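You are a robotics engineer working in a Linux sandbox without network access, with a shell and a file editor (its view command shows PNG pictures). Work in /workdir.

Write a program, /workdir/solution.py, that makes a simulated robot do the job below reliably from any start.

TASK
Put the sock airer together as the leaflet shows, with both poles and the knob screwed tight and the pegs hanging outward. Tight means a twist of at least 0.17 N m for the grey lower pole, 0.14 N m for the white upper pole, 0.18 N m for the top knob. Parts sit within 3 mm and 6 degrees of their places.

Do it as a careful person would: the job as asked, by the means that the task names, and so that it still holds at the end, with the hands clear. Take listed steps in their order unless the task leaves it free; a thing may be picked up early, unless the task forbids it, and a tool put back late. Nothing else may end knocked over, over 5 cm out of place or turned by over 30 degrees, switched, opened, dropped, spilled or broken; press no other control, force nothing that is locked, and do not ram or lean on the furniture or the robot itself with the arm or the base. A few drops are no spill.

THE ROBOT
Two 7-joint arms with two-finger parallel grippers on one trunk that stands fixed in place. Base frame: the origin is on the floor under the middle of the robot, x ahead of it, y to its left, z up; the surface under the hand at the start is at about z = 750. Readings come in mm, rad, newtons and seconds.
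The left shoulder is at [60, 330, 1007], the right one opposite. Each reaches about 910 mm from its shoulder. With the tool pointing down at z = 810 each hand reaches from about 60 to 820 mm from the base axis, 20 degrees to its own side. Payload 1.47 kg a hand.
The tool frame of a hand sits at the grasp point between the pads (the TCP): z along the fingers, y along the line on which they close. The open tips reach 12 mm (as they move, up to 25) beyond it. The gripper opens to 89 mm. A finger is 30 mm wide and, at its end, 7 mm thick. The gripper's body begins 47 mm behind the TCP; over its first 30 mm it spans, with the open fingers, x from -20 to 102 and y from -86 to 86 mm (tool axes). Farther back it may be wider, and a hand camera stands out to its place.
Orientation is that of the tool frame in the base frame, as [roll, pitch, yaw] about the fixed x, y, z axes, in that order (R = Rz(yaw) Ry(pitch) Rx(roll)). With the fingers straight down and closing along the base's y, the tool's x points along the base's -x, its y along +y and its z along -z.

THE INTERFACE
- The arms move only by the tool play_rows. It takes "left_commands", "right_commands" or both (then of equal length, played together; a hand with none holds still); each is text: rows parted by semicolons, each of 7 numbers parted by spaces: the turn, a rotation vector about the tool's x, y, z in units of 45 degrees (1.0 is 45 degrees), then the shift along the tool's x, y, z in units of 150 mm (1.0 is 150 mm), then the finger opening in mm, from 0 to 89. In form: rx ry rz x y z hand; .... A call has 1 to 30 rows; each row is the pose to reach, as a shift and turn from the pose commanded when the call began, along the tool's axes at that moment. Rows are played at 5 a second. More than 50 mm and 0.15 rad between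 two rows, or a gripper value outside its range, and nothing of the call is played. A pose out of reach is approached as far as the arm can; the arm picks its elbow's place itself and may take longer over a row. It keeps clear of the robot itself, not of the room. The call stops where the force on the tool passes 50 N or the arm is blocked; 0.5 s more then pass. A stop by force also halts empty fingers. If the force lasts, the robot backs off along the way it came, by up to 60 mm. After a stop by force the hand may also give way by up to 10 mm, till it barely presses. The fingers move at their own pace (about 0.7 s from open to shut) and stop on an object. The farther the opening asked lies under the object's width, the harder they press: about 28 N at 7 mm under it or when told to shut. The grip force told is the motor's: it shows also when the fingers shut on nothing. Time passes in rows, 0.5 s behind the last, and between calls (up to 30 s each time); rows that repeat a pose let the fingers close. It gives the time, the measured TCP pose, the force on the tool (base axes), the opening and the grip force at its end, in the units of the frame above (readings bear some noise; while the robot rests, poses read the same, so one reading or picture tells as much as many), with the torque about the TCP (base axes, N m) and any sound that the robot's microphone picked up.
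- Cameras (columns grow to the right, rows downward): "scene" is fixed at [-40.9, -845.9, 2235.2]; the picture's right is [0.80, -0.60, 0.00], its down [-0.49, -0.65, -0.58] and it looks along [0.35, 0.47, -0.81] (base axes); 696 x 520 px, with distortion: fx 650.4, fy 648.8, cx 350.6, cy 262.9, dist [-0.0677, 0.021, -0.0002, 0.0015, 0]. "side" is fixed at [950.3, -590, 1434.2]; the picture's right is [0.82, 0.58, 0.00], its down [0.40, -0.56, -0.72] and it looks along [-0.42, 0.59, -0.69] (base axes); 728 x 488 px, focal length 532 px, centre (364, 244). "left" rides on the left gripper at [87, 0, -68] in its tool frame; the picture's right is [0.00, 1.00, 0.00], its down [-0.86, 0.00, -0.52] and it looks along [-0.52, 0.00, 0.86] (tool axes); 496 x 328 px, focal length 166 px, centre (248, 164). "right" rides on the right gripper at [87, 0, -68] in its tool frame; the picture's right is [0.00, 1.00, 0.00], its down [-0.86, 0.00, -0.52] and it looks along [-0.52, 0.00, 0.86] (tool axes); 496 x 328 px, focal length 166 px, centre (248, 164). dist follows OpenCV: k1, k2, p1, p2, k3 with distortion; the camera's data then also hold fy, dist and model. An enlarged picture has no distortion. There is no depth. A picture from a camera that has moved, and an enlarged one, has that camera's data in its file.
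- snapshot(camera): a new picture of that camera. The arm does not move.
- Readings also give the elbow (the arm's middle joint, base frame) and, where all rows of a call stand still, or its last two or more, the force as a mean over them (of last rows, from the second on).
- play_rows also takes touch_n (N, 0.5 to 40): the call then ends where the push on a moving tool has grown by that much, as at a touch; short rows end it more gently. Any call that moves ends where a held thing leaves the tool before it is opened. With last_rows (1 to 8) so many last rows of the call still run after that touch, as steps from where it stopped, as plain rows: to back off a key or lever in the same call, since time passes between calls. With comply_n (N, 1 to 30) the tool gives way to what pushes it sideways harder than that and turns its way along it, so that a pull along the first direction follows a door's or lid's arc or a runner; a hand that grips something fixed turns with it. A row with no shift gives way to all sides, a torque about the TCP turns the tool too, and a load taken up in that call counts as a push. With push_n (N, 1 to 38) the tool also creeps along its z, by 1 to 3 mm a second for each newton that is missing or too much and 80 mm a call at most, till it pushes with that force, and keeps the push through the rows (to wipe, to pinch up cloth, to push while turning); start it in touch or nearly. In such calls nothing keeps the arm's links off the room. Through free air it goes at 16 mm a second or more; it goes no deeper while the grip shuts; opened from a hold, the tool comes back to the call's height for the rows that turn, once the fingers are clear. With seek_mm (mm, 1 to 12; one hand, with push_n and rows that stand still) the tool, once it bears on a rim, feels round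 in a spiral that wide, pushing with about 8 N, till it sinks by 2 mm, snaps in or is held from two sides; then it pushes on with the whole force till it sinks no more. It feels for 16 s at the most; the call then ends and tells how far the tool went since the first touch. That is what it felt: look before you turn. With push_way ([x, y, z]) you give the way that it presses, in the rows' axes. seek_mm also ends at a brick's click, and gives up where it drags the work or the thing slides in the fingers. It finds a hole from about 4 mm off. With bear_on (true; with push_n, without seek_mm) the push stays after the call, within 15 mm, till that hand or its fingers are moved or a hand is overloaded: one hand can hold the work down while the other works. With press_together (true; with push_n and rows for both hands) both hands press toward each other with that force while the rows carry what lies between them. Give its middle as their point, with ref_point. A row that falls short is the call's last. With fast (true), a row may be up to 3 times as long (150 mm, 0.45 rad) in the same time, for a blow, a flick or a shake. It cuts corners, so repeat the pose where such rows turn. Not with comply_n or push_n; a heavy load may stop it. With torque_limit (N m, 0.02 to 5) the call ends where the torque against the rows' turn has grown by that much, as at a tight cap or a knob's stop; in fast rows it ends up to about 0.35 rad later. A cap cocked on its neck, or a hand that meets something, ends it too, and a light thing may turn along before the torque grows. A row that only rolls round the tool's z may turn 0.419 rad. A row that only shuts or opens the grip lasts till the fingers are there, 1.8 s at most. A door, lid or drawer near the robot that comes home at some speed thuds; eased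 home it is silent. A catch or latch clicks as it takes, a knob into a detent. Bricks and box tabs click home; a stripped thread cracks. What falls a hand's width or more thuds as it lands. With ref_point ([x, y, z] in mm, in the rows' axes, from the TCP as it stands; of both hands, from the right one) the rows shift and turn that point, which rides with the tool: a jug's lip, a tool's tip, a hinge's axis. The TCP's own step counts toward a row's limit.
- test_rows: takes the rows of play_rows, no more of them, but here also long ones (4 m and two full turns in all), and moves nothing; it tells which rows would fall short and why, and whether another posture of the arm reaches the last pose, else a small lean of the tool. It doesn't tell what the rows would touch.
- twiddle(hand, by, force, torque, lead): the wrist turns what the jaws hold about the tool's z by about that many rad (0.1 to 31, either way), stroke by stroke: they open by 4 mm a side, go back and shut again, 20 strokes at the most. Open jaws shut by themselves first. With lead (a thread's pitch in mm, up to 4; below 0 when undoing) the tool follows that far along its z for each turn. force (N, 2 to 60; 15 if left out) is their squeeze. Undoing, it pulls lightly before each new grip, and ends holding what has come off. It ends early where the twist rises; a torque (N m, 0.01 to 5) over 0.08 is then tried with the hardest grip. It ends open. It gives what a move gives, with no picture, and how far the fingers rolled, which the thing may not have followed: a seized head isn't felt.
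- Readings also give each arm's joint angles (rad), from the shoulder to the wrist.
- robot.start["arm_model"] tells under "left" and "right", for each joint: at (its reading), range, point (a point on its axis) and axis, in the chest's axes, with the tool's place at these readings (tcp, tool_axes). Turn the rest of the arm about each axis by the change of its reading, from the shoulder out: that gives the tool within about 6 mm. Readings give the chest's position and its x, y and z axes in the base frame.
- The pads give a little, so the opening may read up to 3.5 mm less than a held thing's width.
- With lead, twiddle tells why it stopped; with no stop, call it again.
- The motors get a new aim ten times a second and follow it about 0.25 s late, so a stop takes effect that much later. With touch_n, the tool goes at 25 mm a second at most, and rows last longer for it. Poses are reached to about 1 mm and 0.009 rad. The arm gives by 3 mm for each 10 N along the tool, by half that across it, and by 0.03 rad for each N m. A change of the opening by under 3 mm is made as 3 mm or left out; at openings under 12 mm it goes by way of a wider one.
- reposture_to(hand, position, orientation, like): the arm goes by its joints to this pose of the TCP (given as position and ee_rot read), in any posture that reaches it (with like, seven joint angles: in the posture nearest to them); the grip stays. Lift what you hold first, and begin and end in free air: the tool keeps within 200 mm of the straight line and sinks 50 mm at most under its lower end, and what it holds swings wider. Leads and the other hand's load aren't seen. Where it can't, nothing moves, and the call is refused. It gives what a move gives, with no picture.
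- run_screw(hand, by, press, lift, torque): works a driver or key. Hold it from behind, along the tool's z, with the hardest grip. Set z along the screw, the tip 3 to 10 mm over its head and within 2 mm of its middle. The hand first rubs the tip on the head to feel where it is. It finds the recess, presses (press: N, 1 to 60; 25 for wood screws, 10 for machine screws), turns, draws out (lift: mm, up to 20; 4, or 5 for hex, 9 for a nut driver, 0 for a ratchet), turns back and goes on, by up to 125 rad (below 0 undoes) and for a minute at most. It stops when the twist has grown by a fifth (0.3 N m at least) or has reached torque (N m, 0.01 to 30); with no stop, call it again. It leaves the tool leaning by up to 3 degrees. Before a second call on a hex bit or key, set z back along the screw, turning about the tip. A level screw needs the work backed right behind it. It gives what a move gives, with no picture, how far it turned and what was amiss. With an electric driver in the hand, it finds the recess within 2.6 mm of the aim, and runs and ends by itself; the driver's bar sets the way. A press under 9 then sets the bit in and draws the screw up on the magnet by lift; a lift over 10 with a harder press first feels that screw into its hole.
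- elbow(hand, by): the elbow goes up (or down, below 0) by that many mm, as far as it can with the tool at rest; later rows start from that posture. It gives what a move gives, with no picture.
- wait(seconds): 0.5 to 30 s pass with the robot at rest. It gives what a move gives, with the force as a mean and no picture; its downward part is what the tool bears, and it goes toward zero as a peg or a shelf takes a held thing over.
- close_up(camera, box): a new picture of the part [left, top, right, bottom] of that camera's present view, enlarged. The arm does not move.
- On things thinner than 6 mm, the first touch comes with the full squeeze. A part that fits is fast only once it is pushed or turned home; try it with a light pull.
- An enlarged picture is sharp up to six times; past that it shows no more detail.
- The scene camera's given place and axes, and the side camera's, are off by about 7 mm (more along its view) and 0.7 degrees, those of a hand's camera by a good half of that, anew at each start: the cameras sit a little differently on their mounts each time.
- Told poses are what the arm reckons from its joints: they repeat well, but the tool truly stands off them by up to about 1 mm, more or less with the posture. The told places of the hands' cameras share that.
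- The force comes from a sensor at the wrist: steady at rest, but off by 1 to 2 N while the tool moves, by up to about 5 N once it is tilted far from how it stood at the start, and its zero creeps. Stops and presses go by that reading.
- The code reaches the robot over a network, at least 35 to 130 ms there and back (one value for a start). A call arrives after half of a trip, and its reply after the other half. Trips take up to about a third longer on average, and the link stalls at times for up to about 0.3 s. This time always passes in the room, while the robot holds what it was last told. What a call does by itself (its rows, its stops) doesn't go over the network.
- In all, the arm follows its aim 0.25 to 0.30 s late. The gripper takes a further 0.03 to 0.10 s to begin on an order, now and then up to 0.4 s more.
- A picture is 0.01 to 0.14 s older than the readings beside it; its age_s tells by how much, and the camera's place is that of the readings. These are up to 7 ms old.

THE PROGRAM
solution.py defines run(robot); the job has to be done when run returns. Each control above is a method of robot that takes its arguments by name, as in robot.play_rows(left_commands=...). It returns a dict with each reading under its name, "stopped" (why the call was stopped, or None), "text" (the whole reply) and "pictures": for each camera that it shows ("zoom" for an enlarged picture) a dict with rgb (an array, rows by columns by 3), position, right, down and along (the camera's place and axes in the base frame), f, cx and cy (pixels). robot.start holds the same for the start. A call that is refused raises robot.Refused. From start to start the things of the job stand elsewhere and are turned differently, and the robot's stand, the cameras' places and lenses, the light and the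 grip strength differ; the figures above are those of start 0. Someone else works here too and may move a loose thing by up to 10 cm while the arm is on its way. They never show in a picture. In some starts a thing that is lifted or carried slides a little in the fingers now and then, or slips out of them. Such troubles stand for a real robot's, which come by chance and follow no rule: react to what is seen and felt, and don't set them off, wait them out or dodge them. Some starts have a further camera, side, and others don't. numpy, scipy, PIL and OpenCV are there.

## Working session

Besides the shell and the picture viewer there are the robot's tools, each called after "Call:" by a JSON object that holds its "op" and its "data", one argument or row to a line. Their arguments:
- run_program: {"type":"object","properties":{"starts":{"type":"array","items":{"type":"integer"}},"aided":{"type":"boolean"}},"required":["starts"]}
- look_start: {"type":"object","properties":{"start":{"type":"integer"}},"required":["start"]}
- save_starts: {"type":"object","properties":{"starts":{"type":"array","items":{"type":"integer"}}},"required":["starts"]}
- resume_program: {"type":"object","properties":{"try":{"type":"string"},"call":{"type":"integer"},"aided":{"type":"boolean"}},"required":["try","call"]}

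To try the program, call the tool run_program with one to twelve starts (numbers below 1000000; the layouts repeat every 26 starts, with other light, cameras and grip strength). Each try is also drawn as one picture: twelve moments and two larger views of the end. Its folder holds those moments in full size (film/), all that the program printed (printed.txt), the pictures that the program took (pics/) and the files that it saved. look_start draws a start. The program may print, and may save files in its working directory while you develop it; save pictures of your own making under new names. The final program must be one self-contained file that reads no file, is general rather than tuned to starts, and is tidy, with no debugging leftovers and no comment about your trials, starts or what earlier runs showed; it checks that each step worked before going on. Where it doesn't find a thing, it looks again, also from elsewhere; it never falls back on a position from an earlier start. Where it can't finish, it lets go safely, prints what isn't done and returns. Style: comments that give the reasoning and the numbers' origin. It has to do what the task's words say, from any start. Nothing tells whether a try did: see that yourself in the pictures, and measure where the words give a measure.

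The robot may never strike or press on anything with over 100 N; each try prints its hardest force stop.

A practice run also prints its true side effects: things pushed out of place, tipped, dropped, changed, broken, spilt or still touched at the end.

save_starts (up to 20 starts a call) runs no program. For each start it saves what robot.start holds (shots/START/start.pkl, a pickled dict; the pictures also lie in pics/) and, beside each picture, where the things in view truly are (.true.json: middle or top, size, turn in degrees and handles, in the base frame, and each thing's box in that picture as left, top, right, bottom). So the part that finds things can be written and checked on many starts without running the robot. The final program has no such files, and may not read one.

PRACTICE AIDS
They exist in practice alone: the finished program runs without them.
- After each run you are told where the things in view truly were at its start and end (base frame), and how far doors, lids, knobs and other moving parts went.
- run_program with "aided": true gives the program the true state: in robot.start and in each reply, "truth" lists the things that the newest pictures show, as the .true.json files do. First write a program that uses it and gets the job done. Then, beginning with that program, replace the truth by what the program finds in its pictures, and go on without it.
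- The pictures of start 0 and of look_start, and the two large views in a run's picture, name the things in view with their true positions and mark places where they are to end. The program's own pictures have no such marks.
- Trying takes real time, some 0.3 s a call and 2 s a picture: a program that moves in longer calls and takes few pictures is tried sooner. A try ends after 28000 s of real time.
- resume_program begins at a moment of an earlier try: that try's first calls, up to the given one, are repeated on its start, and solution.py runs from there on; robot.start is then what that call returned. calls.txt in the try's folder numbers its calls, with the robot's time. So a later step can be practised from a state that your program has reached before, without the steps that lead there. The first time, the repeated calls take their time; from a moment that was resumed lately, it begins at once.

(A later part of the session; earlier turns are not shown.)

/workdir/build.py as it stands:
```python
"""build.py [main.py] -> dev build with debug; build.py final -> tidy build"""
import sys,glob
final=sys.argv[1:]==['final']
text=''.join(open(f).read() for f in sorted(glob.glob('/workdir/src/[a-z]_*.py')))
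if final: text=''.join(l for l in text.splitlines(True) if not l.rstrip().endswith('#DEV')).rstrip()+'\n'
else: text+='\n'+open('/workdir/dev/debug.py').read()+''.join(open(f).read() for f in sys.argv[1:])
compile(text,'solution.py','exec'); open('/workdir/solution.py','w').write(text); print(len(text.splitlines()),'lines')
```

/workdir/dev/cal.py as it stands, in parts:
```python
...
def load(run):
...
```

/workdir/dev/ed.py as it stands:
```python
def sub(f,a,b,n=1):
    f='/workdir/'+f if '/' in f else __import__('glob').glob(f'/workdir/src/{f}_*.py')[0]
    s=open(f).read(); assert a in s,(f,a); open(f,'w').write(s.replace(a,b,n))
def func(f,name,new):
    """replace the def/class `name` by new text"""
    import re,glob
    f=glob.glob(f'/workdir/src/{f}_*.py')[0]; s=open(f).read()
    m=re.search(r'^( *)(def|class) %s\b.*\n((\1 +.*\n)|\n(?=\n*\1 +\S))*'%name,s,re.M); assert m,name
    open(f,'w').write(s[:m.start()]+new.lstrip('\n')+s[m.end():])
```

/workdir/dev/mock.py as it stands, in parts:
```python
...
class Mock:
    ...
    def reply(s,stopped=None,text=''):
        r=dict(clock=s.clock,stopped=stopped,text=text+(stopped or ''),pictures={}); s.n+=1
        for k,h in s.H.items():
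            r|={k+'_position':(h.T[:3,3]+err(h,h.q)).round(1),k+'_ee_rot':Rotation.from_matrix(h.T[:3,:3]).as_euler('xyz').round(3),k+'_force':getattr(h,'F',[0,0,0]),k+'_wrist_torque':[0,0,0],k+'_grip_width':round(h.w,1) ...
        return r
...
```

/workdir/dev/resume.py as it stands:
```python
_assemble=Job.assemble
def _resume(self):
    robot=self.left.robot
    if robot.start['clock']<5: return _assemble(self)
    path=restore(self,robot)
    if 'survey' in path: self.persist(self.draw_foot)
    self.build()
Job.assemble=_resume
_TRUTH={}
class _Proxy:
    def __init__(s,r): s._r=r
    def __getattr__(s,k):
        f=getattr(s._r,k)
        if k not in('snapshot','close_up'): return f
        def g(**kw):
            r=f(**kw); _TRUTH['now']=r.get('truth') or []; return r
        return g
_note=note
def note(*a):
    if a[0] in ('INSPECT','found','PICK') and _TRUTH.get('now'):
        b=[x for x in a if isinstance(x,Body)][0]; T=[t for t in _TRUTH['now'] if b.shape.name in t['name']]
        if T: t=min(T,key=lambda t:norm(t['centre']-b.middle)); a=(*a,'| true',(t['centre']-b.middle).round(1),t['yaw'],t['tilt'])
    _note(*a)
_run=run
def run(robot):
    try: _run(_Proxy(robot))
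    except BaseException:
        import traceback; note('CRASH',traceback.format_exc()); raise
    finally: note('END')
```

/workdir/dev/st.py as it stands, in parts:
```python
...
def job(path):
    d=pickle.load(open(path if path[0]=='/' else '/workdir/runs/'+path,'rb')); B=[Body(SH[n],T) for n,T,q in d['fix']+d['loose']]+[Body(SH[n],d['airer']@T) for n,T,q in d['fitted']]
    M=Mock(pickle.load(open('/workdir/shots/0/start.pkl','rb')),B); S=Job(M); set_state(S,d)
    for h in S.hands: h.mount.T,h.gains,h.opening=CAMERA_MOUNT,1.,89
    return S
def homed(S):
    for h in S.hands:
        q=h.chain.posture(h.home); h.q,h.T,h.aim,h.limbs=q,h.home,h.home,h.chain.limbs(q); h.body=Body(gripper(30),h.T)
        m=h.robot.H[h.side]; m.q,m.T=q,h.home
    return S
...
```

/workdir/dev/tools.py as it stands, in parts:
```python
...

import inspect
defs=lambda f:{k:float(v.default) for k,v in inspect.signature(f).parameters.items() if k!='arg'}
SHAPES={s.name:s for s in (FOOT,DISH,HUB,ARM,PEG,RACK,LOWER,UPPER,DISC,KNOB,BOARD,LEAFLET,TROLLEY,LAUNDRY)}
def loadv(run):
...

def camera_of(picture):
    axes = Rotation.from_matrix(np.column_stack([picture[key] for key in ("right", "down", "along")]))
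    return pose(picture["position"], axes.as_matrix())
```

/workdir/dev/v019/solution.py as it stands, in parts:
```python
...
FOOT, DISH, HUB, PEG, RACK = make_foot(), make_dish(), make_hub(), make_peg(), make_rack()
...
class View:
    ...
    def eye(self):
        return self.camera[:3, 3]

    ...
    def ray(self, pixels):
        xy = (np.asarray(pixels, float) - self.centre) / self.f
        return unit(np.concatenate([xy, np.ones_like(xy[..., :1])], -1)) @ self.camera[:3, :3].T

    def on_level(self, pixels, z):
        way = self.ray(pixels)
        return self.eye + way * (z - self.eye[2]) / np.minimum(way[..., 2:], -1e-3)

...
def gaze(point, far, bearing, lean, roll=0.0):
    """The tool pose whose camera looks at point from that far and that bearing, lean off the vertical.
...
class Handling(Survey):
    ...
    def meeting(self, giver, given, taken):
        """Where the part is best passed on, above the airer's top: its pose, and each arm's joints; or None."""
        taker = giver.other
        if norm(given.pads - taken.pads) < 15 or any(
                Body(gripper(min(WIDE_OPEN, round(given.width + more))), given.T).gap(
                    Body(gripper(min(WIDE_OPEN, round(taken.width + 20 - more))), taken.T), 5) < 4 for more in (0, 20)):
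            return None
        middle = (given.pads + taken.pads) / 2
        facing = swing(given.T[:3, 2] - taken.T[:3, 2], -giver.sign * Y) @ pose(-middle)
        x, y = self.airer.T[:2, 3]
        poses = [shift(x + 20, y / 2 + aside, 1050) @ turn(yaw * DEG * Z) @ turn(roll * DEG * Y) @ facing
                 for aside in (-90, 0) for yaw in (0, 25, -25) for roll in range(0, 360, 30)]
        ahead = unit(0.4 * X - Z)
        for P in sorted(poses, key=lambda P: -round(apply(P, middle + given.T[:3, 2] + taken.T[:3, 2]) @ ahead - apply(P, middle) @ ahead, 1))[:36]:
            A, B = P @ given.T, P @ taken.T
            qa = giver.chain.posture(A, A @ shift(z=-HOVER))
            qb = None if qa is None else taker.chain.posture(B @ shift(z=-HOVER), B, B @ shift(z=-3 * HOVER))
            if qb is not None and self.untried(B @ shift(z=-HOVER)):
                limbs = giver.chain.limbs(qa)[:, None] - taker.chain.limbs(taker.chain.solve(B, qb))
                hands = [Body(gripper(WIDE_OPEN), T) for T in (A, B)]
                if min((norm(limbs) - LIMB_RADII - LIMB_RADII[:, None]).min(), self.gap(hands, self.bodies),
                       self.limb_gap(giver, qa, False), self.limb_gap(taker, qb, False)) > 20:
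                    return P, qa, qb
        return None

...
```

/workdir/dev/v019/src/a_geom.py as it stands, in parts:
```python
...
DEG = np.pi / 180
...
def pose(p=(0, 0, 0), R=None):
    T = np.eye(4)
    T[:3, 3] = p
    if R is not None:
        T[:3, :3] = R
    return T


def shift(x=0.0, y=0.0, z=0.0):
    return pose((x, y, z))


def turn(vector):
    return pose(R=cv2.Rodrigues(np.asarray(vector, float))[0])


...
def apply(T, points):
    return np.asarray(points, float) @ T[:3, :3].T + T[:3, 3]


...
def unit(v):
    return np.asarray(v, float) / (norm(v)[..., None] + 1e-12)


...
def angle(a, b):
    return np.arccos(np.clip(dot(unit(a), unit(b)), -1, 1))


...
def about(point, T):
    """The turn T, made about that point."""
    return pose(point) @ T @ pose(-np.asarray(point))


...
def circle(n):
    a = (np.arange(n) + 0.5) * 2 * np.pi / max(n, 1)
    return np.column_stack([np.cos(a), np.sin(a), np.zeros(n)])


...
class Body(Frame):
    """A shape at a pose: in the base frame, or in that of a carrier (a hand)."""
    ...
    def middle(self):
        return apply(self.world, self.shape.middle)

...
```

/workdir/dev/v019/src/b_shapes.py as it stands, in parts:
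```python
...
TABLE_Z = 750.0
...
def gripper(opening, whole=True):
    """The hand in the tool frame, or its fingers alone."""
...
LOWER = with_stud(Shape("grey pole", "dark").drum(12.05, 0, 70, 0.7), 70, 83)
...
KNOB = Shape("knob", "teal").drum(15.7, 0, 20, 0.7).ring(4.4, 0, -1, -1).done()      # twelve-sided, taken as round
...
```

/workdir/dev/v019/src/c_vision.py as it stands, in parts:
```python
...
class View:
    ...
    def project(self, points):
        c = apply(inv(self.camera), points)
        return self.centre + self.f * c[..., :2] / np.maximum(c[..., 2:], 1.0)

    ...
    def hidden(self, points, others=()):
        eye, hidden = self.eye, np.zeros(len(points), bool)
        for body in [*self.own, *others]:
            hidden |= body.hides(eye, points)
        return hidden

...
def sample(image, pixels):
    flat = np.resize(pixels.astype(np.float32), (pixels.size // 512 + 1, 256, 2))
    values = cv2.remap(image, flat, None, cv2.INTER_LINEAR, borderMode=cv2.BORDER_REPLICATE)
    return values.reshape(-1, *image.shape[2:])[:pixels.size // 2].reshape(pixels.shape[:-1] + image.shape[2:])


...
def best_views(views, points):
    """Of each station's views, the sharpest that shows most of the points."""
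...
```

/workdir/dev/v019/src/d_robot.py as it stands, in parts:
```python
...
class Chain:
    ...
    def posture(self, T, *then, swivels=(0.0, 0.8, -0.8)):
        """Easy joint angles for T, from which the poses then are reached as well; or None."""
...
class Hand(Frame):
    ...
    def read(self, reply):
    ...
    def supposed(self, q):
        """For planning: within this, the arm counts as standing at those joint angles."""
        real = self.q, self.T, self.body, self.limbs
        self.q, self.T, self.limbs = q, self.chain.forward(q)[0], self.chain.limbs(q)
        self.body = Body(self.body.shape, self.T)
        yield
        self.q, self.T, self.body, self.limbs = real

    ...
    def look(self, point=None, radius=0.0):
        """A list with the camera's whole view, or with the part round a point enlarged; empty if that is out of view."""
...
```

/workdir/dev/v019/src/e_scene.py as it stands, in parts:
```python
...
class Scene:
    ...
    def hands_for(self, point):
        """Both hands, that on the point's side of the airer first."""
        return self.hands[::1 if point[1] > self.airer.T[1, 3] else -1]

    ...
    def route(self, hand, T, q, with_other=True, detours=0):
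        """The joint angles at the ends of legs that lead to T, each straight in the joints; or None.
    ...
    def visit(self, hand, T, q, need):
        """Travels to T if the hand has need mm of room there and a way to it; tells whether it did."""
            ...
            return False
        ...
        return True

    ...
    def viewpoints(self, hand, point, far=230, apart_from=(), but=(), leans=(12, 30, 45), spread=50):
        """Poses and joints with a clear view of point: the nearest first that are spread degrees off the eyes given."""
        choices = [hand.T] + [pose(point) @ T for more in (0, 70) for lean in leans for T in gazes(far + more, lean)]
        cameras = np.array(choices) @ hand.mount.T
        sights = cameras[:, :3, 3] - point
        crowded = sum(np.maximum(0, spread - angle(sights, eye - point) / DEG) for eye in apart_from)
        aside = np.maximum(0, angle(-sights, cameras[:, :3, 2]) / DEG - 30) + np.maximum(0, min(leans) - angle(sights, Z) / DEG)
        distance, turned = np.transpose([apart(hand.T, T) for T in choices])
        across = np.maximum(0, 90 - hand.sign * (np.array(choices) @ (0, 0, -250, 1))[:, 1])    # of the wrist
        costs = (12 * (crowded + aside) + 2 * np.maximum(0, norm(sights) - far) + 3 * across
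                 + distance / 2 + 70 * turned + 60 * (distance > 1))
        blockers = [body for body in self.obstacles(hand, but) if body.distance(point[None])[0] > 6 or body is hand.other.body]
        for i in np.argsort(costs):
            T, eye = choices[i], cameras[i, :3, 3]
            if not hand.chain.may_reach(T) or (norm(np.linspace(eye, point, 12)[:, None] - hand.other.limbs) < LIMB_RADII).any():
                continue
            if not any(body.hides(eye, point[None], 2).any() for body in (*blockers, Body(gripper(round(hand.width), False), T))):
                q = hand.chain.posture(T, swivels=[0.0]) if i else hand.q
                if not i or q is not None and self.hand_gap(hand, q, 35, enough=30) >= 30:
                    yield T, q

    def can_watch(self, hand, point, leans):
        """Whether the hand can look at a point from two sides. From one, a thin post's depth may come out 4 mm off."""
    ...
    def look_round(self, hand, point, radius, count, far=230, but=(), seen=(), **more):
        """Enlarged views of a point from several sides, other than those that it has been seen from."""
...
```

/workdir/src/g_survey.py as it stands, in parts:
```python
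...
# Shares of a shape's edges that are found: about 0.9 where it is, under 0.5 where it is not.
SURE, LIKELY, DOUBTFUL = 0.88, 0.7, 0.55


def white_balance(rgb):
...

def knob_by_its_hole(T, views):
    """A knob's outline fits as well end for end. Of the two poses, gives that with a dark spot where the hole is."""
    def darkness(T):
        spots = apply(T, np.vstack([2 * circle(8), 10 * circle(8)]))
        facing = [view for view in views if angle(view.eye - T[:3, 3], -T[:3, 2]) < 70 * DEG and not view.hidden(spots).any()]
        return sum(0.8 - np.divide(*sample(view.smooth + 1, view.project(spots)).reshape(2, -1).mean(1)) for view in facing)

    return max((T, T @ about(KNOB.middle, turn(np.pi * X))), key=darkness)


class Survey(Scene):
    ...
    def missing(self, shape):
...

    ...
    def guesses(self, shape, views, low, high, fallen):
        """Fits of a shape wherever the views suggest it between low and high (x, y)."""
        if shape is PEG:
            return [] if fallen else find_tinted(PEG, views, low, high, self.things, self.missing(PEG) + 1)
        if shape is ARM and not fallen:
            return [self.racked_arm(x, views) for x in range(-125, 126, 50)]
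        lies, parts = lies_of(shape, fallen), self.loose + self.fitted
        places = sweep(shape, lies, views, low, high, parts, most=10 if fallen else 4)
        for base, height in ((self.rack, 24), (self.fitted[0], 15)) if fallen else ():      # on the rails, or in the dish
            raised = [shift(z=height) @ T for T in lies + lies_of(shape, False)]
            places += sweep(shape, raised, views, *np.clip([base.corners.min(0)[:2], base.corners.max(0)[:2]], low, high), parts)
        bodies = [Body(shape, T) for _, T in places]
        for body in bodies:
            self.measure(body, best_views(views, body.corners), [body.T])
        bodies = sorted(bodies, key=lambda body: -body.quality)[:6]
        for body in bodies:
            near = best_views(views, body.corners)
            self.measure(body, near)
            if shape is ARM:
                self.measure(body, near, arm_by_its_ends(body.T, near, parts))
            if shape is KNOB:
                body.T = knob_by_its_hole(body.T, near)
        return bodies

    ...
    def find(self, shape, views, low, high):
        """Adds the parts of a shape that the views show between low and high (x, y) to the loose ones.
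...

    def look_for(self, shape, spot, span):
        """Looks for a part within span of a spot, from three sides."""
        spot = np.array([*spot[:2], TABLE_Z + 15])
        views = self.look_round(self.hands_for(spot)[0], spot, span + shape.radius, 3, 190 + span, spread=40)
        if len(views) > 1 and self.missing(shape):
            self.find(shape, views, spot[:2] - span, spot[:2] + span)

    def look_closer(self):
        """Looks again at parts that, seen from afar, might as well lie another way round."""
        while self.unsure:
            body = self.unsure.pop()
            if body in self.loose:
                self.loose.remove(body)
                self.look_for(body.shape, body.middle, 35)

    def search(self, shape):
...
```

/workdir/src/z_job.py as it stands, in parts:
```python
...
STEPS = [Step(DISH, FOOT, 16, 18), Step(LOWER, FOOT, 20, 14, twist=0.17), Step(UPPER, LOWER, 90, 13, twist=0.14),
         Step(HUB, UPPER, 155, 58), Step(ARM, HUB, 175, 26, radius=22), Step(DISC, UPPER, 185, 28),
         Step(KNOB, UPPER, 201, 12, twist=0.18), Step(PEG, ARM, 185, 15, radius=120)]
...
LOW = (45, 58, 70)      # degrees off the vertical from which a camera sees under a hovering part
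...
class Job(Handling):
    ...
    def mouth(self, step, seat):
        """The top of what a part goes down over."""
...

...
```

```bash
cd /workdir; cat > /tmp/e2.py <<'E'
exec(open('/workdir/dev/ed.py').read())
func('g','knob_by_its_hole','''
def by_its_hole(body, views):
    """The knob's outline fits as well end for end, and so does the grey pole's, whose stud blends with the
    table. Of the two poses, gives that with a dark spot for the hole: it has a third of its rim's brightness."""
    def darkness(T, view):
        spots = apply(T, np.vstack([2 * circle(8), 8.5 * circle(8)]) + np.outer((-1.5, 0, 1.5), Z)[:, None])
        if angle(view.eye - T[:3, 3], -T[:3, 2]) > 65 * DEG or view.hidden(spots[1]).any():
            return 0
        return 0.7 - np.divide(*sample(view.smooth + 1, view.project(spots)).reshape(3, 2, -1).mean(2).T).min()

    twins = body.T, body.T @ about(HOLED[body.shape] / 2 * Z, turn(np.pi * X))
    return max(twins, key=lambda T: sum(darkness(T, view) for view in views))
''')
sub('g','''SURE, LIKELY, DOUBTFUL = 0.88, 0.7, 0.55
''','''SURE, LIKELY, DOUBTFUL = 0.88, 0.7, 0.55
HOLED = {KNOB: 20, LOWER: 70}               # the lengths of the drums that have a hole in one end
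''')
sub('g','''            if shape is KNOB:
                body.T = knob_by_its_hole(body.T, near)
''','''            if shape in HOLED:
                body.T = by_its_hole(body, near)
''')
func('g','look_for','''
    def look_for(self, shape, spot, span, seen=()):
        """Looks for a part within span of a spot, from three sides besides those that it has been seen from."""
        spot = np.array([*spot[:2], TABLE_Z + 15])
        views = [*seen, *self.look_round(self.hands_for(spot)[0], spot, span + shape.radius, 3, 190 + span, seen=seen, spread=40)]
        if len(views) > 1 and self.missing(shape):
            self.find(shape, views, spot[:2] - span, spot[:2] + span)

    def look_at_end(self, body):
        """A list with a view of either end of a part; empty if no camera gets within 53 degrees of its axis."""
        for hand in self.hands_for(body.middle):
            for T, q in self.viewpoints(hand, body.middle, leans=(45, 58)):
                if abs(unit(apply(T, hand.mount.T[:3, 3]) - body.middle) @ body.T[:3, 2]) > 0.6 and self.visit(hand, T, q, 12):
                    return hand.look(body.middle, body.shape.radius + 35)
        return []
''')
sub('g','''                self.loose.remove(body)
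                self.look_for(body.shape, body.middle, 35)
''','''                end_on = self.look_at_end(body) if body.shape in HOLED else []
                self.loose.remove(body)
                self.look_for(body.shape, body.middle, 35, end_on)
''')
E
python /tmp/e2.py; cat dev/lineups.py; cat dev/pegs.py; grep -nE "FIT|lined up|TROUBLE|PICK|PASS" runs/019_start160/log.txt | sed -n '44,80p' | cut -c1-190; ls runs/019_start160/*.pkl | tr '\n' ' '
```

```text
"""geometry of the peg line-ups in real runs"""
exec(open('/workdir/dev/tools.py').read())
import re
def nums(s): return np.array([float(x) for x in re.findall(r'-?\d+\.?\d*(?:e-?\d+)?',s)])
out=[]
for f in sorted(glob.glob('/workdir/runs/019_start*/log.txt')):
    L=open(f).read().split('\n'); run=f.split('/')[3]; V=None; kind=None
    for i,l in enumerate(L):
        if '] FIT' in l: kind=l.split('FIT ')[1].split()[1]
        if '] lined up' in l and kind=='peg': last=(int(re.search(r' p(\d+)\]',l).group(1)),int(l.split('lined up')[1].split()[0]),nums(l.split('base')[1]))
        if '] proud [' in l and kind=='peg':
            V=V or loadv(run); p,n,base=last; a=nums(l.split('proud')[1]); vs=[V[k]() for k in range(p-n,p)]
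            held=vs[-1].state[-1]; arm=min((b for b in vs[-1].state if b.shape is ARM),key=lambda b:norm(apply(b.world,98*X)-held.world[:3,3])); post=apply(arm.world,(98,0,20))
            vis=[]
            for v in vs:
                r=find_edges(arm,v,.7,[held,v.other]); vis.append(0 if r is None else int((norm(r[0]-post)<20).sum()))
            S=[v.eye-post for v,c in zip(vs,vis) if c>12]; sp=max([0]+[min(angle(x,y),np.pi-angle(x,y)) for x in S for y in S])/DEG
            F=[nums(m.split(' F ')[1])[2] for m in L[i-2:i] if "'touch_n': 3" in m]
            out.append((round(float(sp)),run,p,vis,float(a[2]),F and float(F[0]),base[1:7].tolist()))
for o in sorted(out)[:16]: print(*o)
print(len(out),np.percentile([o[0] for o in out],[10,25,50,75]))
"""python dev/pegs.py SEED N: random peg lies round the rack -> what take() would do"""
import sys; _a=sys.argv[1:]
exec(open('/workdir/dev/st.py').read())
from scipy.spatial import ConvexHull
S=job('011_start4/state_peg6.pkl'); rng=np.random.default_rng(int(_a[0])); step=STEPS[-1]
for b in S.fitted: b.T=S.seats[b]
for h in S.hands:
    q=h.chain.posture(h.home); h.q,h.T,h.limbs=q,h.home,h.chain.limbs(q); h.body=Body(gripper(30),h.T)
H=ConvexHull(PEG.corners).equations; com=np.array([11.5,0,-3.])
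def rest(d):
    n=H[np.argmin(np.where(H[:,:3]@d>.1,-(H[:,:3]@com+H[:,3])/np.maximum(H[:,:3]@d,.1),1e9)),:3]; return swing(n,-Z)
LIES=[turn(k*np.pi/2*X)@turn(-k*4*DEG*X) for k in(1,-1)]*2+[rest(-X)]*2+[rest(X)]
def lie():
    while 1:
        T=turn(rng.uniform(0,7)*Z)@LIES[rng.integers(len(LIES))]@pose(-PEG.middle); p=rng.uniform((-200,-230),(230,40)); on=abs(p[0])<160 and p[1]>-184
        b=Body(PEG,S.rack.T@shift(*p,8*on-Body(PEG,T).lowest)@T)
        if Body(PEG,shift(z=1)@b.T).gap(S.rack)>0.3 and S.edge_distance(b.middle)>10 and min(b.gap(o) for o in S.fixtures if o is not S.rack)>10 and not(on and p[1]>-30): return b,p
_LOG=open('/dev/null','w'); res=[]
class Did(Exception): pass
def pick(body,hand,grasp,T,opening,q): raise Did('pick %s w%d c%.1f f%d tilt%d open%d'%(hand.side[0],grasp.width,grasp.cost,grasp.final,angle(T[:3,2],-Z)/DEG,opening),hand,grasp)
S.pick=pick
def note(*a):
    if a[0]=='DRAG': raise Did('drag',a[3])
for i in range(int(_a[1])):
    b,p=lie(); t=time.process_time(); out=[]
    for k in range(3):
        S.loose=[b]; plan=S.planner(step)
        try: S.take(step,plan)
        except Trouble: out.append('NONE'); break
        except Did as d:
            out.append(d.args[0])
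            if out[-1]=='drag': b.T=pose(d.args[1])@b.T; out.append(str(d.args[1][:2].round()))
            else: out.append('passes%d'%min(n for n in range(4) if n==3 or plan(*d.args[1:],n))); break
    print(i,p.round(),'tilt%d axis%d'%(angle(b.T[:3,2],Z)/DEG,np.arctan2(b.T[1,2],b.T[0,2])/DEG),*out,'%.0fs'%(time.process_time()-t),flush=True)
885:[884 1521 237 p187] lined up 3 0.88 T([ 2.4   0.14 -1.65] [ 0.1  0.1 -1.1]) base 0.94 T([ 0.22  0.06 -0.27] [-0.3 -0.3 -0.1]) 748.96
902:[898 1535 238 p191] PICK right <peg [ 437.6 -486.3  756.2] tilt65.6 yaw5.0 q0.81> w 9.90 cost 0.51 True T([ 477.16 -483.81  778.43] [179.    4.7  -2.9]) 34
915:[910 1552 238 p193] FIT right peg [  60.   -103.92  185.  ] T([ 546.12 -204.78  907.  ] [-110.7   63.3   73.9])
928:[924 1569 239 p196] lined up 3 0.90 T([ 1.   -0.09  0.08] [-0.4 -0.9  0.7]) base 0.95 T([-0.02  0.04 -0.05] [ 0.9 -0.  -0. ]) 749.48
951:[944 1590 241 p200] PICK right <peg [ 715.5 -410.6  763.2] tilt56.1 yaw22.2 q0.91> w 9.90 cost 1.01 True T([ 748.36 -397.13  786.9 ] [-173.7  -34.2  -16.8]) 24
965:[957 1607 241 p202] FIT right peg [-60.   103.92 185.  ] T([387.97  67.49 917.97] [ 69.2 119.8 -28.4])
981:[974 1629 244 p205] lined up 3 0.92 T([1.13 0.15 0.14] [ 0.2 -1.1  0.7]) base 0.98 T([ 0.19 -0.06  0.01] [-0.2 -0.6 -0.4]) 750.17
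993:[984 1642 244 p205] TROUBLE the peg does not go down
997:[987 1644 244 p206] FIT right peg [-60.   103.92 185.  ] T([389.65  70.67 917.43] [ 69.4 118.5 -29.6])
1002:[993 1648 246 p209] lined up 3 0.92 T([ 1.39 -0.31  0.68] [ 0.  -1.3  0.7]) base 0.98 T([ 0.01 -0.02  0.16] [-0.1 -0.5 -0.4]) 750.49
1012:[1001 1660 246 p209] TROUBLE the peg does not go down
1016:[1004 1662 246 p210] FIT right peg [-60.   103.92 185.  ] T([389.78  70.82 917.59] [ 69.6 118.3 -29.8])
1021:[1010 1666 248 p213] lined up 3 0.92 T([ 1.17 -0.2   0.81] [-0.1 -1.4  0.5]) base 0.98 T([0.05 0.01 0.2 ] [-0.1 -0.4 -0.2]) 750.49
1029:[1016 1676 248 p213] TROUBLE the peg does not go down
1033:[1019 1678 248 p214] FIT right peg [-60.   103.92 185.  ] T([389.57  70.48 917.55] [ 69.1 118.5 -29.7])
1038:[1025 1682 250 p217] lined up 3 0.92 T([0.77 0.13 1.79] [-0.  -2.2  0.1]) base 0.97 T([0.1  0.   0.26] [-0.3 -0.5 -0.5]) 750.41
1050:[1035 1696 250 p217] TROUBLE the peg does not go down
1054:[1038 1698 250 p218] FIT right peg [-60.   103.92 185.  ] T([389.93  70.55 915.74] [ 68.5 117.8 -30.1])
1059:[1044 1702 252 p221] lined up 3 0.91 T([ 1.2  -0.08  1.76] [-0.2 -2.1  0.2]) base 0.98 T([0.11 0.01 0.28] [-0.2 -0.4 -0.5]) 750.42
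1082:[1064 1723 254 p225] PICK right <peg [ 703.5 -441.3  765.1] tilt85.6 yaw-160.1 q0.80> w 9.90 cost 0.46 False T([ 699.75 -480.28  781.04] [-145.5  102.     6.1]) 18
1100:[1081 1748 256 p227] PASS right peg to w 13 T([-7.    0.   26.54] [  0. 180.   0.]) True T([ 487.66 -114.64 1060.86] [-40.7  62.6 151.2])
1117:[1098 1768 256 p230] FIT left peg [120.   0. 185.] T([581.67 -67.58 961.87] [  0.  179.8  -0.4])
1129:[1111 1786 258 p233] lined up 3 0.85 T([-0.17 -0.87 -0.47] [-0.1  0.3 -0.3]) base 0.88 T([-0.25 -0.09 -0.06] [0.1 0.1 0.5]) 749.58
1161:[1138 1823 261 p237] TROUBLE there is no getting at the peg
1178:[1153 1846 264 p240] TROUBLE there is no getting at the peg
1195:[1168 1871 267 p243] TROUBLE there is no getting at the peg
1204:[1178 1881 269 p246] PICK right <peg [ 730.1 -376.8  765. ] tilt85.6 yaw114.1 q0.85> w 28.40 cost 0.42 False T([ 739.47 -364.57  784.59] [-174.   -37.1   -6.4]) 52
1217:[1190 1899 270 p248] PASS right peg to w 9.90 T([ 16.95 -18.45 -27.  ] [-69.3 -69.3 -69.3]) False T([ 478.26 -124.45 1059.32] [-148.3   -0.1  102. ])
1238:[1211 1926 271 p251] PASS left peg to w 13 T([-7.    0.   26.54] [  0. 180.   0.]) True T([ 488.84  -40.83 1058.64] [  40.9   62.7 -151.1])
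1258:[1231 1952 272 p254] FIT right peg [ 60.   103.92 185.  ] T([525.04  28.71 960.81] [-89.5 155.8  -0.3])
1271:[1245 1973 274 p257] lined up 3 0.89 T([ 0.69 -0.33  0.28] [0.4 0.7 1.1]) base 0.88 T([ 0.08 -0.03 -0.06] [ 0.4 -0.2  0.1]) 749.91
runs/019_start160/state_arm1.pkl runs/019_start160/state_arm2.pkl runs/019_start160/state_arm3.pkl runs/019_start160/state_arm4.pkl runs/019_start160/state_arm5.pkl runs/019_start160/state_arm6.pkl runs/019_start160/state_dish1.pkl runs/019_start160/state_end.pkl runs/019_start160/state_grey1.pkl runs/019_start160/state_hub1.pkl runs/019_start160/state_knob1.pkl runs/019_start160/state_last.pkl runs/019_start160/state_lock1.pkl runs/019_start160/state_peg1.pkl runs/019_start160/state_peg2.pkl runs/019_start160/state_peg3.pkl runs/019_start160/state_peg4.pkl runs/019_start160/state_peg5.pkl runs/019_start160/state_peg6.pkl runs/019_start160/state_survey.pkl runs/019_start160/state_whit1.pkl runs/019_start160/views.pkl 
```

```bash
cd /workdir; grep -c -E "look_at_end|by_its_hole|HOLED" src/g_survey.py; cat > /tmp/t4.py <<'E'
exec(open('/workdir/dev/st.py').read())
S=homed(job('019_start160/state_peg4.pkl')); step=STEPS[-1]
R,L=S.right,S.left
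T0=pose((387.97,67.49,917.97))@turn(np.array([69.2,119.8,-28.4])*DEG)
seat=step.seats[2]; point=S.mouth(step,seat); print(point)
for up in (45,24):
  q=R.chain.posture(shift(z=up)@T0); print(q)
  with R.supposed(q):
    print(up,S.can_watch(L,point,LOW))
    first=next(S.viewpoints(L,point,leans=LOW)); e0=apply(first[0],L.mount.T[:3,3]); 
    for T,qq in itertools.islice(S.viewpoints(L,point,leans=LOW),22):
        e=apply(T,L.mount.T[:3,3]); print('  ',(e-point).round(),'%d'%(angle(e-point,e0-point)/DEG),'wrist',(T@(0,0,-250,1))[:3].round(),qq is L.q or bool(S.route(L,T,qq)))
E
python /tmp/t4.py 2>&1 | tail -60
```

```text
7
[406.39  33.24 949.64]
[ 1.17  0.5   0.    1.48 -0.61  1.67 -0.83]
45 True
   [184. 106. 212.] 0 wrist [ 527.  200. 1344.] True
   [127. 220. 159.] 26 wrist [ 477.  447. 1096.] True
   [184. 106. 212.] 0 wrist [ 574.  325. 1240.] True
[ 1.16  0.52  0.    1.51 -0.61  1.63 -0.8 ]
24 True
   [141. 244. 103.] 0 wrist [ 459.  416. 1170.] True
   [184. 106. 212.] 35 wrist [ 527.  200. 1344.] True
   [141. 244. 103.] 0 wrist [ 571.  318. 1249.] True
   [127. 220. 159.] 12 wrist [ 477.  447. 1096.] True
   [141. 244. 103.] 0 wrist [ 488.  466. 1011.] True
   [184. 106. 212.] 35 wrist [ 574.  325. 1240.] True
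   [-282.    0.  103.] 108 wrist [-38.  33. 932.] False
```

```bash
cd /workdir; cat > /tmp/e3.py <<'E'
exec(open('/workdir/dev/ed.py').read())
sub('e','''        crowded = sum(np.maximum(0, spread - angle(sights, eye - point) / DEG) for eye in apart_from)
''','''        offs = [angle(sights, eye - point) / DEG for eye in apart_from]
        crowded = sum(np.maximum(0, spread - off) + 100 * (off < 15) for off in offs)       # the same view again tells nothing
''')
E
python /tmp/e3.py; cat > /tmp/t5.py <<'E'
exec(open('/workdir/dev/st.py').read())
exec(open('/workdir/dev/tools.py').read().split("import inspect")[1].split("def camera_of")[0].replace("defs=","#"))
S=homed(job('019_start160/state_peg4.pkl')); step=STEPS[-1]
R,L=S.right,S.left
V=loadv('019_start160'); vs=[V[i]() for i in (202,203,204)]
seat=step.seats[2]; point=S.mouth(step,seat); print([(v.d['side'],v.d['w'],(v.eye-point).round()) for v in vs])
L.width=vs[1].d['w']; L.body=Body(gripper(round(L.width)),L.T); R.body=Body(gripper(8),R.T)
with R.supposed(R.chain.posture(vs[0].station.T)):
  with L.supposed(L.chain.posture(vs[1].station.T)):
    for T,qq in itertools.islice(S.viewpoints(L,point,230,[v.eye for v in vs[:2]],leans=LOW),22):
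        e=apply(T,L.mount.T[:3,3]); print('  ',(e-point).round(),'%d'%(angle(e-point,vs[1].eye-point)/DEG),'wrist',(T@(0,0,-250,1))[:3].round(),qq is L.q or bool(S.route(L,T,qq)))
# the lying pole
S=homed(job('019_start170/state_survey.pkl')); V=loadv('019_start170'); vs=[V[i]() for i in (48,49,50)]
b=[b for b in S.loose if b.shape is LOWER][0]; print(b, by_its_hole(b,vs)[:3,3])
v=S.look_at_end(b); print([(angle(x.eye-b.middle,b.T[:3,2])/DEG) for x in v])
S.loose.remove(b); S.find(LOWER,vs,b.middle[:2]-35,b.middle[:2]+35)
E
python /tmp/t5.py 2>&1 | tail -30
```

```text
[('right', 12.0, array([-77., 127., -19.])), ('left', 37.5, array([140., 236., 100.])), ('left', 37.5, array([140., 236., 100.]))]
   [184. 106. 212.] 34 wrist [ 527.  200. 1344.] True
   [184. 106. 212.] 34 wrist [ 574.  325. 1240.] True
   [-282.    0.  103.] 109 wrist [-38.  33. 932.] False
   [142. 244. 102.] 0 wrist [ 460.  416. 1169.] True
   [141. 244. 103.] 0 wrist [ 459.  416. 1170.] True
   [141. 244. 103.] 0 wrist [ 488.  466. 1011.] True
   [141. 244. 103.] 0 wrist [ 571.  318. 1249.] True
<st.Body object at 0x7fa415e82120> [746.35 145.85 761.63]
[np.float64(53.05615356529241)]
[151 0 10 p0] found <grey pole [746.5 145.9 761.7] tilt89.6 yaw-75.5 q0.86>
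```

```bash
cd /workdir; cat > /tmp/t6.py <<'E'
exec(open('/workdir/dev/tools.py').read())
n=0
for r in sorted(os.path.basename(r) for r in glob.glob('/workdir/runs/01[679]_*')):
    if r.endswith('157'): continue
    V=loadv(r); vs=[V[i]() for i in range(30,48)]
    d=pickle.load(open(f'/workdir/runs/{r}/state_survey.pkl','rb'))
    for name,T,q in d['loose']:
        b=Body(SHAPES[name],T)
        if b.shape in HOLED:
            n+=1
            if by_its_hole(b,best_views(vs,b.corners)) is not b.T: print('flip',r,name,T[2,2])
print(n,'checked')
E
(python /tmp/t6.py > /tmp/o0 2>&1 & python build.py dev/resume.py; timeout 500 python dev/mock.py 3 > /tmp/o1 2>&1; wait); cat /tmp/o0; tail -3 /tmp/o1 | cut -c1-200
```

```text
2393 lines
flip 019_start170 grey pole -0.007941231475336789
67 checked
The airer is put together.
mock 3 done: clock 1396 calls 1037 cpu 257
```

```bash
cd /workdir; python build.py final; sed -n 1,32p solution.py; grep -nE "DEV|note\(|checkpoint|trace\(|open\(|pickle|truth|\bsys\b|start [0-9]|trial|earlier run|\bruns?\b|print\(" solution.py | cut -c1-170; python -m pyflakes solution.py 2>&1 | head; awk 'length>135' solution.py | wc -l; awk '{ if (length>m) m=length } END {print m}' solution.py
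python - <<'E'
import ast,re
s=open('/workdir/solution.py').read(); t=ast.parse(s)
names=[n.name for n in ast.walk(t) if isinstance(n,(ast.FunctionDef,ast.ClassDef))]+[x.id for n in t.body if isinstance(n,ast.Assign) for g in n.targets for x in ast.walk(g) if isinstance(x,ast.Name)]
print('unused',[n for n in set(names) if len(re.findall(r'\b%s\b'%n,s))<2])
attrs={n.attr for n in ast.walk(t) if isinstance(n,ast.Attribute) and isinstance(n.ctx,ast.Store)}-{n.attr for n in ast.walk(t) if isinstance(n,ast.Attribute) and isinstance(n.ctx,ast.Load)}
print('attrs never read',attrs)
E
```

```text
2290 lines
"""Puts the sock airer together in the leaflet's order: dish, grey pole, white pole, hub, six arms,
lock disc, knob, six pegs.

Things are found and measured with the two hand cameras, by fitting the edges of their known shapes
to enlarged pictures. The same shapes serve to plan grasps and clear ways for the arms. Each part is
picked up, passed to the other hand if it lies the wrong way for fitting, lined up by sight over its
base, lowered by feel, and then seen to sit; the poles and the knob are twisted till the wrist reads
more than the torque asked. A step that goes wrong raises Trouble and is begun anew from what the
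cameras then show.

From the top: poses and solids, the things' shapes, measuring, the robot, the scene, grasps,
finding, handling, the job.
"""
import contextlib
import functools
import itertools
import math

import cv2
import numpy as np
from scipy.spatial.transform import Rotation

cv2.setNumThreads(1)

# ----------------------------------------------------------------------------------------
# Poses: 4 x 4 matrices, in mm.
# ----------------------------------------------------------------------------------------
DEG = np.pi / 180
X, Y, Z = np.eye(3)


def pose(p=(0, 0, 0), R=None):
365:    """Adds an arm's hook and post. x runs outward from the hook's middle; z is 0 on the bar's underside."""
2281:def run(robot):
2285:        print("The airer is put together.")
2288:        print(f"Not done: {mishap}. Still to fit: {', '.join(left) or 'nothing'}. The threads have not had their last check.")
python3.13: No module named pyflakes
4
148
unused ['run', 'on_level']
attrs never read {'torque'}
```

```bash
cd /workdir; grep -n "on_level\|\.torque" dev/*.py src/*.py | cut -c1-140; awk 'length>135 {print NR": "$0}' solution.py
```

```text
dev/debug.py:15:    note('   .', hand.side[0], control[:4], opts or '', hand.T[:3, 3], 'e', (hand.T - hand.aim)[:3, 3].round(1), 'F', hand.f
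dev/fallen.py:8:    spot=np.mean([v.on_level(np.array([[248,164.]]),765)[0,:2] for v in views[1:]],0); t=time.time()
src/c_vision.py:55:    def on_level(self, pixels, z):
src/d_robot.py:101:        position, rot, self.q, self.force, self.torque = (
651:     others = tuple(other for other in others if other.shape not in (FOOT, DISH) or other.shape.tint == shape.tint)      # it may lie on those
989:     return [gaze(np.zeros(3), far, bearing * DEG, lean * DEG, roll * DEG) for bearing in range(0, 360, 30) for roll in range(0, 360, 60)]
1254:             for grasp in pinches(point, closing, width, [90 * side + k * lean], depth, 1.3 + lean / 100 + 2 / (2 + depth), aside=k * aside)]
1814:         for P in sorted(poses, key=lambda P: -round(apply(P, middle + given.T[:3, 2] + taken.T[:3, 2]) @ ahead - apply(P, middle) @ ahead, 1))[:36]:
```

```bash
cd /workdir; cat > /tmp/e4.py <<'E'
exec(open('/workdir/dev/ed.py').read())
sub('c','''    def on_level(self, pixels, z):
        way = self.ray(pixels)
        return self.eye + way * (z - self.eye[2]) / np.minimum(way[..., 2:], -1e-3)

''','')
sub('d','''        position, rot, self.q, self.force, self.torque = (
            np.array(reply[f"{self.side}_{key}"], float)
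            for key in ("position", "ee_rot", "joint angles", "force", "wrist_torque"))
''','''        position, rot, self.q, self.force = (
            np.array(reply[f"{self.side}_{key}"], float) for key in ("position", "ee_rot", "joint angles", "force"))
        self.torque = np.array(reply[f"{self.side}_wrist_torque"], float)  #DEV
''')
sub('c','''    others = tuple(other for other in others if other.shape not in (FOOT, DISH) or other.shape.tint == shape.tint)      # it may lie on those
''','''    # The foot and the dish do not count as hiding it, since it may lie on them.
    others = tuple(other for other in others if other.shape not in (FOOT, DISH) or other.shape.tint == shape.tint)
''')
sub('d','''    return [gaze(np.zeros(3), far, bearing * DEG, lean * DEG, roll * DEG) for bearing in range(0, 360, 30) for roll in range(0, 360, 60)]
''','''    return [gaze(np.zeros(3), far, bearing * DEG, lean * DEG, roll * DEG)
            for bearing in range(0, 360, 30) for roll in range(0, 360, 60)]
''')
sub('f','''depth, 1.3 + lean / 100 + 2 / (2 + depth), aside=k * aside)]''','''depth,
                                 1.3 + lean / 100 + 2 / (2 + depth), aside=k * aside)]''')
sub('h','''        ahead = unit(0.4 * X - Z)
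        for P in sorted(poses, key=lambda P: -round(apply(P, middle + given.T[:3, 2] + taken.T[:3, 2]) @ ahead - apply(P, middle) @ ahead, 1))[:36]:
''','''        ahead, pointing = unit(0.4 * X - Z), given.T[:3, 2] + taken.T[:3, 2]      # the hands point down and forward most easily
        for P in sorted(poses, key=lambda P: -round(ahead @ P[:3, :3] @ pointing, 1))[:36]:
''')
E
python /tmp/e4.py && python build.py dev/resume.py && (timeout 500 python dev/mock.py 0 2>&1 | tail -2) && python build.py final && python -c "import solution" && mkdir -p dev/v020 && cp -r src solution.py dev/v020/
```

```text
2392 lines
2288 lines
```

```bash
cd /workdir; ls -la /tmp/mock_0 | head -30; uptime; ps aux --sort=-%cpu | head -4 | cut -c1-160; grep -E "TROUBLE|FIT|PASS|DRAG" /tmp/mock_0/log.txt | cut -c1-110 | tail -40
```

```text
total 6844
drwxr-xr-x  2 agent agent    4096 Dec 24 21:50 .
drwxrwxrwt 27 root  root     4096 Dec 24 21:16 ..
-rw-r--r--  1 agent agent  127065 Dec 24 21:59 log.txt
-rw-r--r--  1 agent agent    6794 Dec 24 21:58 state_arm1.pkl
-rw-r--r--  1 agent agent    6664 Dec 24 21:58 state_arm2.pkl
-rw-r--r--  1 agent agent    6474 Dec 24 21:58 state_arm3.pkl
-rw-r--r--  1 agent agent    6344 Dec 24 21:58 state_arm4.pkl
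-rw-r--r--  1 agent agent    6174 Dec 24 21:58 state_arm5.pkl
-rw-r--r--  1 agent agent    5869 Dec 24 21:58 state_arm6.pkl
-rw-r--r--  1 agent agent    5662 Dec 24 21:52 state_dish1.pkl
-rw-r--r--  1 agent agent    5714 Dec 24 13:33 state_end.pkl
-rw-r--r--  1 agent agent    5666 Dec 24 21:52 state_grey1.pkl
-rw-r--r--  1 agent agent    6019 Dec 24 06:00 state_greyt.pkl
-rw-r--r--  1 agent agent    5709 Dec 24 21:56 state_hub1.pkl
-rw-r--r--  1 agent agent    6989 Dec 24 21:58 state_knob1.pkl
-rw-r--r--  1 agent agent    7537 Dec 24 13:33 state_last.pkl
-rw-r--r--  1 agent agent    6984 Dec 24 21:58 state_lock1.pkl
-rw-r--r--  1 agent agent    7200 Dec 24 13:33 state_peg1.pkl
-rw-r--r--  1 agent agent    6963 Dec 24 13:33 state_peg2.pkl
-rw-r--r--  1 agent agent    6645 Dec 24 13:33 state_peg3.pkl
-rw-r--r--  1 agent agent    6320 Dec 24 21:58 state_peg4.pkl
-rw-r--r--  1 agent agent    6019 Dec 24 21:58 state_peg5.pkl
-rw-r--r--  1 agent agent    5707 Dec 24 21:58 state_peg6.pkl
-rw-r--r--  1 agent agent    5662 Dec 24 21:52 state_survey.pkl
-rw-r--r--  1 agent agent    5707 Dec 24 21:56 state_whit1.pkl
-rw-r--r--  1 agent agent    6179 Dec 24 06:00 state_whitt.pkl
-rw-r--r--  1 agent agent 6672286 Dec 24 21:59 views.pkl
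 22:03:12 up 18:05,  0 users,  load average: 0.02, 0.42, 0.45
USER       PID %CPU %MEM    VSZ   RSS TTY      STAT START   TIME COMMAND
root      3676  0.8  0.0      0     0 ?        I    06:22   7:34 [kdamond.0]
root         1  0.6  0.3  67276 14896 ?        S<Ll 03:57   7:18 /process_api --firecracker-init --addr 0.0.0.0:2024 --max-ws-buffer-size 32768 --block-local-co
[194 234 121 p65] FIT left dish [ 0.  0. 16.] T([394.76   3.68 796.91] [-119.8  119.8  -14.8])
[333 386 305 p114] FIT left grey pole [ 0.  0. 20.] T([452.04   5.68 833.43] [169.  -29.8  37.4])
[386 467 307 p123] FIT left white pole [ 0.  0. 90.] T([456.84   3.62 917.68] [169.3 -60.9  -0.1])
[436 546 435 p132] FIT right hub [  0.   0. 155.] T([452.05   3.66 930.29] [-169.    -0.7  -61.4])
[474 597 437 p139] FIT right arm [ 11.    19.05 175.  ] T([518.29 -18.03 946.83] [ 30.6 177.4   0.1])
[519 650 440 p148] FIT right arm [-22.   0. 175.] T([445.12  66.44 946.32] [ 138.2 -115.1   -0.1])
[566 714 443 p157] FIT right arm [ 11.   -19.05 175.  ] T([407.63 -37.82 946.16] [-169.  -62.    0.])
[605 763 446 p166] FIT right arm [-11.   -19.05 175.  ] T([397.4   24.28 946.1 ] [-177.2   30.8    0. ])
[647 816 449 p175] FIT right arm [ 22.   0. 175.] T([468.62 -60.13 946.02] [-115.4 -138.2   -0. ])
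[684 860 451 p184] FIT right arm [-11.    19.05 175.  ] T([505.97  44.2  945.89] [-168.9  -62.2   -0. ])
[734 923 457 p193] FIT left lock disc [  0.   0. 185.] T([453.72   6.28 968.99] [-165.6   59.9   14.2])
[777 985 463 p200] FIT left knob [  0.   0. 201.] T([457.14   3.79 980.01] [169.3 -61.    0.1])
[833 1080 468 p208] PASS right peg to w 13 T([-7.    0.   26.54] [  0. 180.   0.]) True T([ 480.87  -81.11 105
[852 1104 469 p211] FIT left peg [120.   0. 185.] T([ 477.73 -108.12  960.87] [115.1 138.3  -0.2])
[897 1165 472 p220] FIT right peg [ -60.   -103.92  185.  ] T([311.57  55.3  915.37] [ 23.  133.4  -9.5])
[934 1209 486 p229] PASS right peg to w 9.90 T([ -0.1    0.   -34.56] [ 0.  67.5  0. ]) False T([ 488.29  -82.
[951 1231 487 p232] PASS left peg to w 13 T([-7.    0.   26.54] [  0. 180.   0.]) True T([ 473.08  -94.13 1058
```

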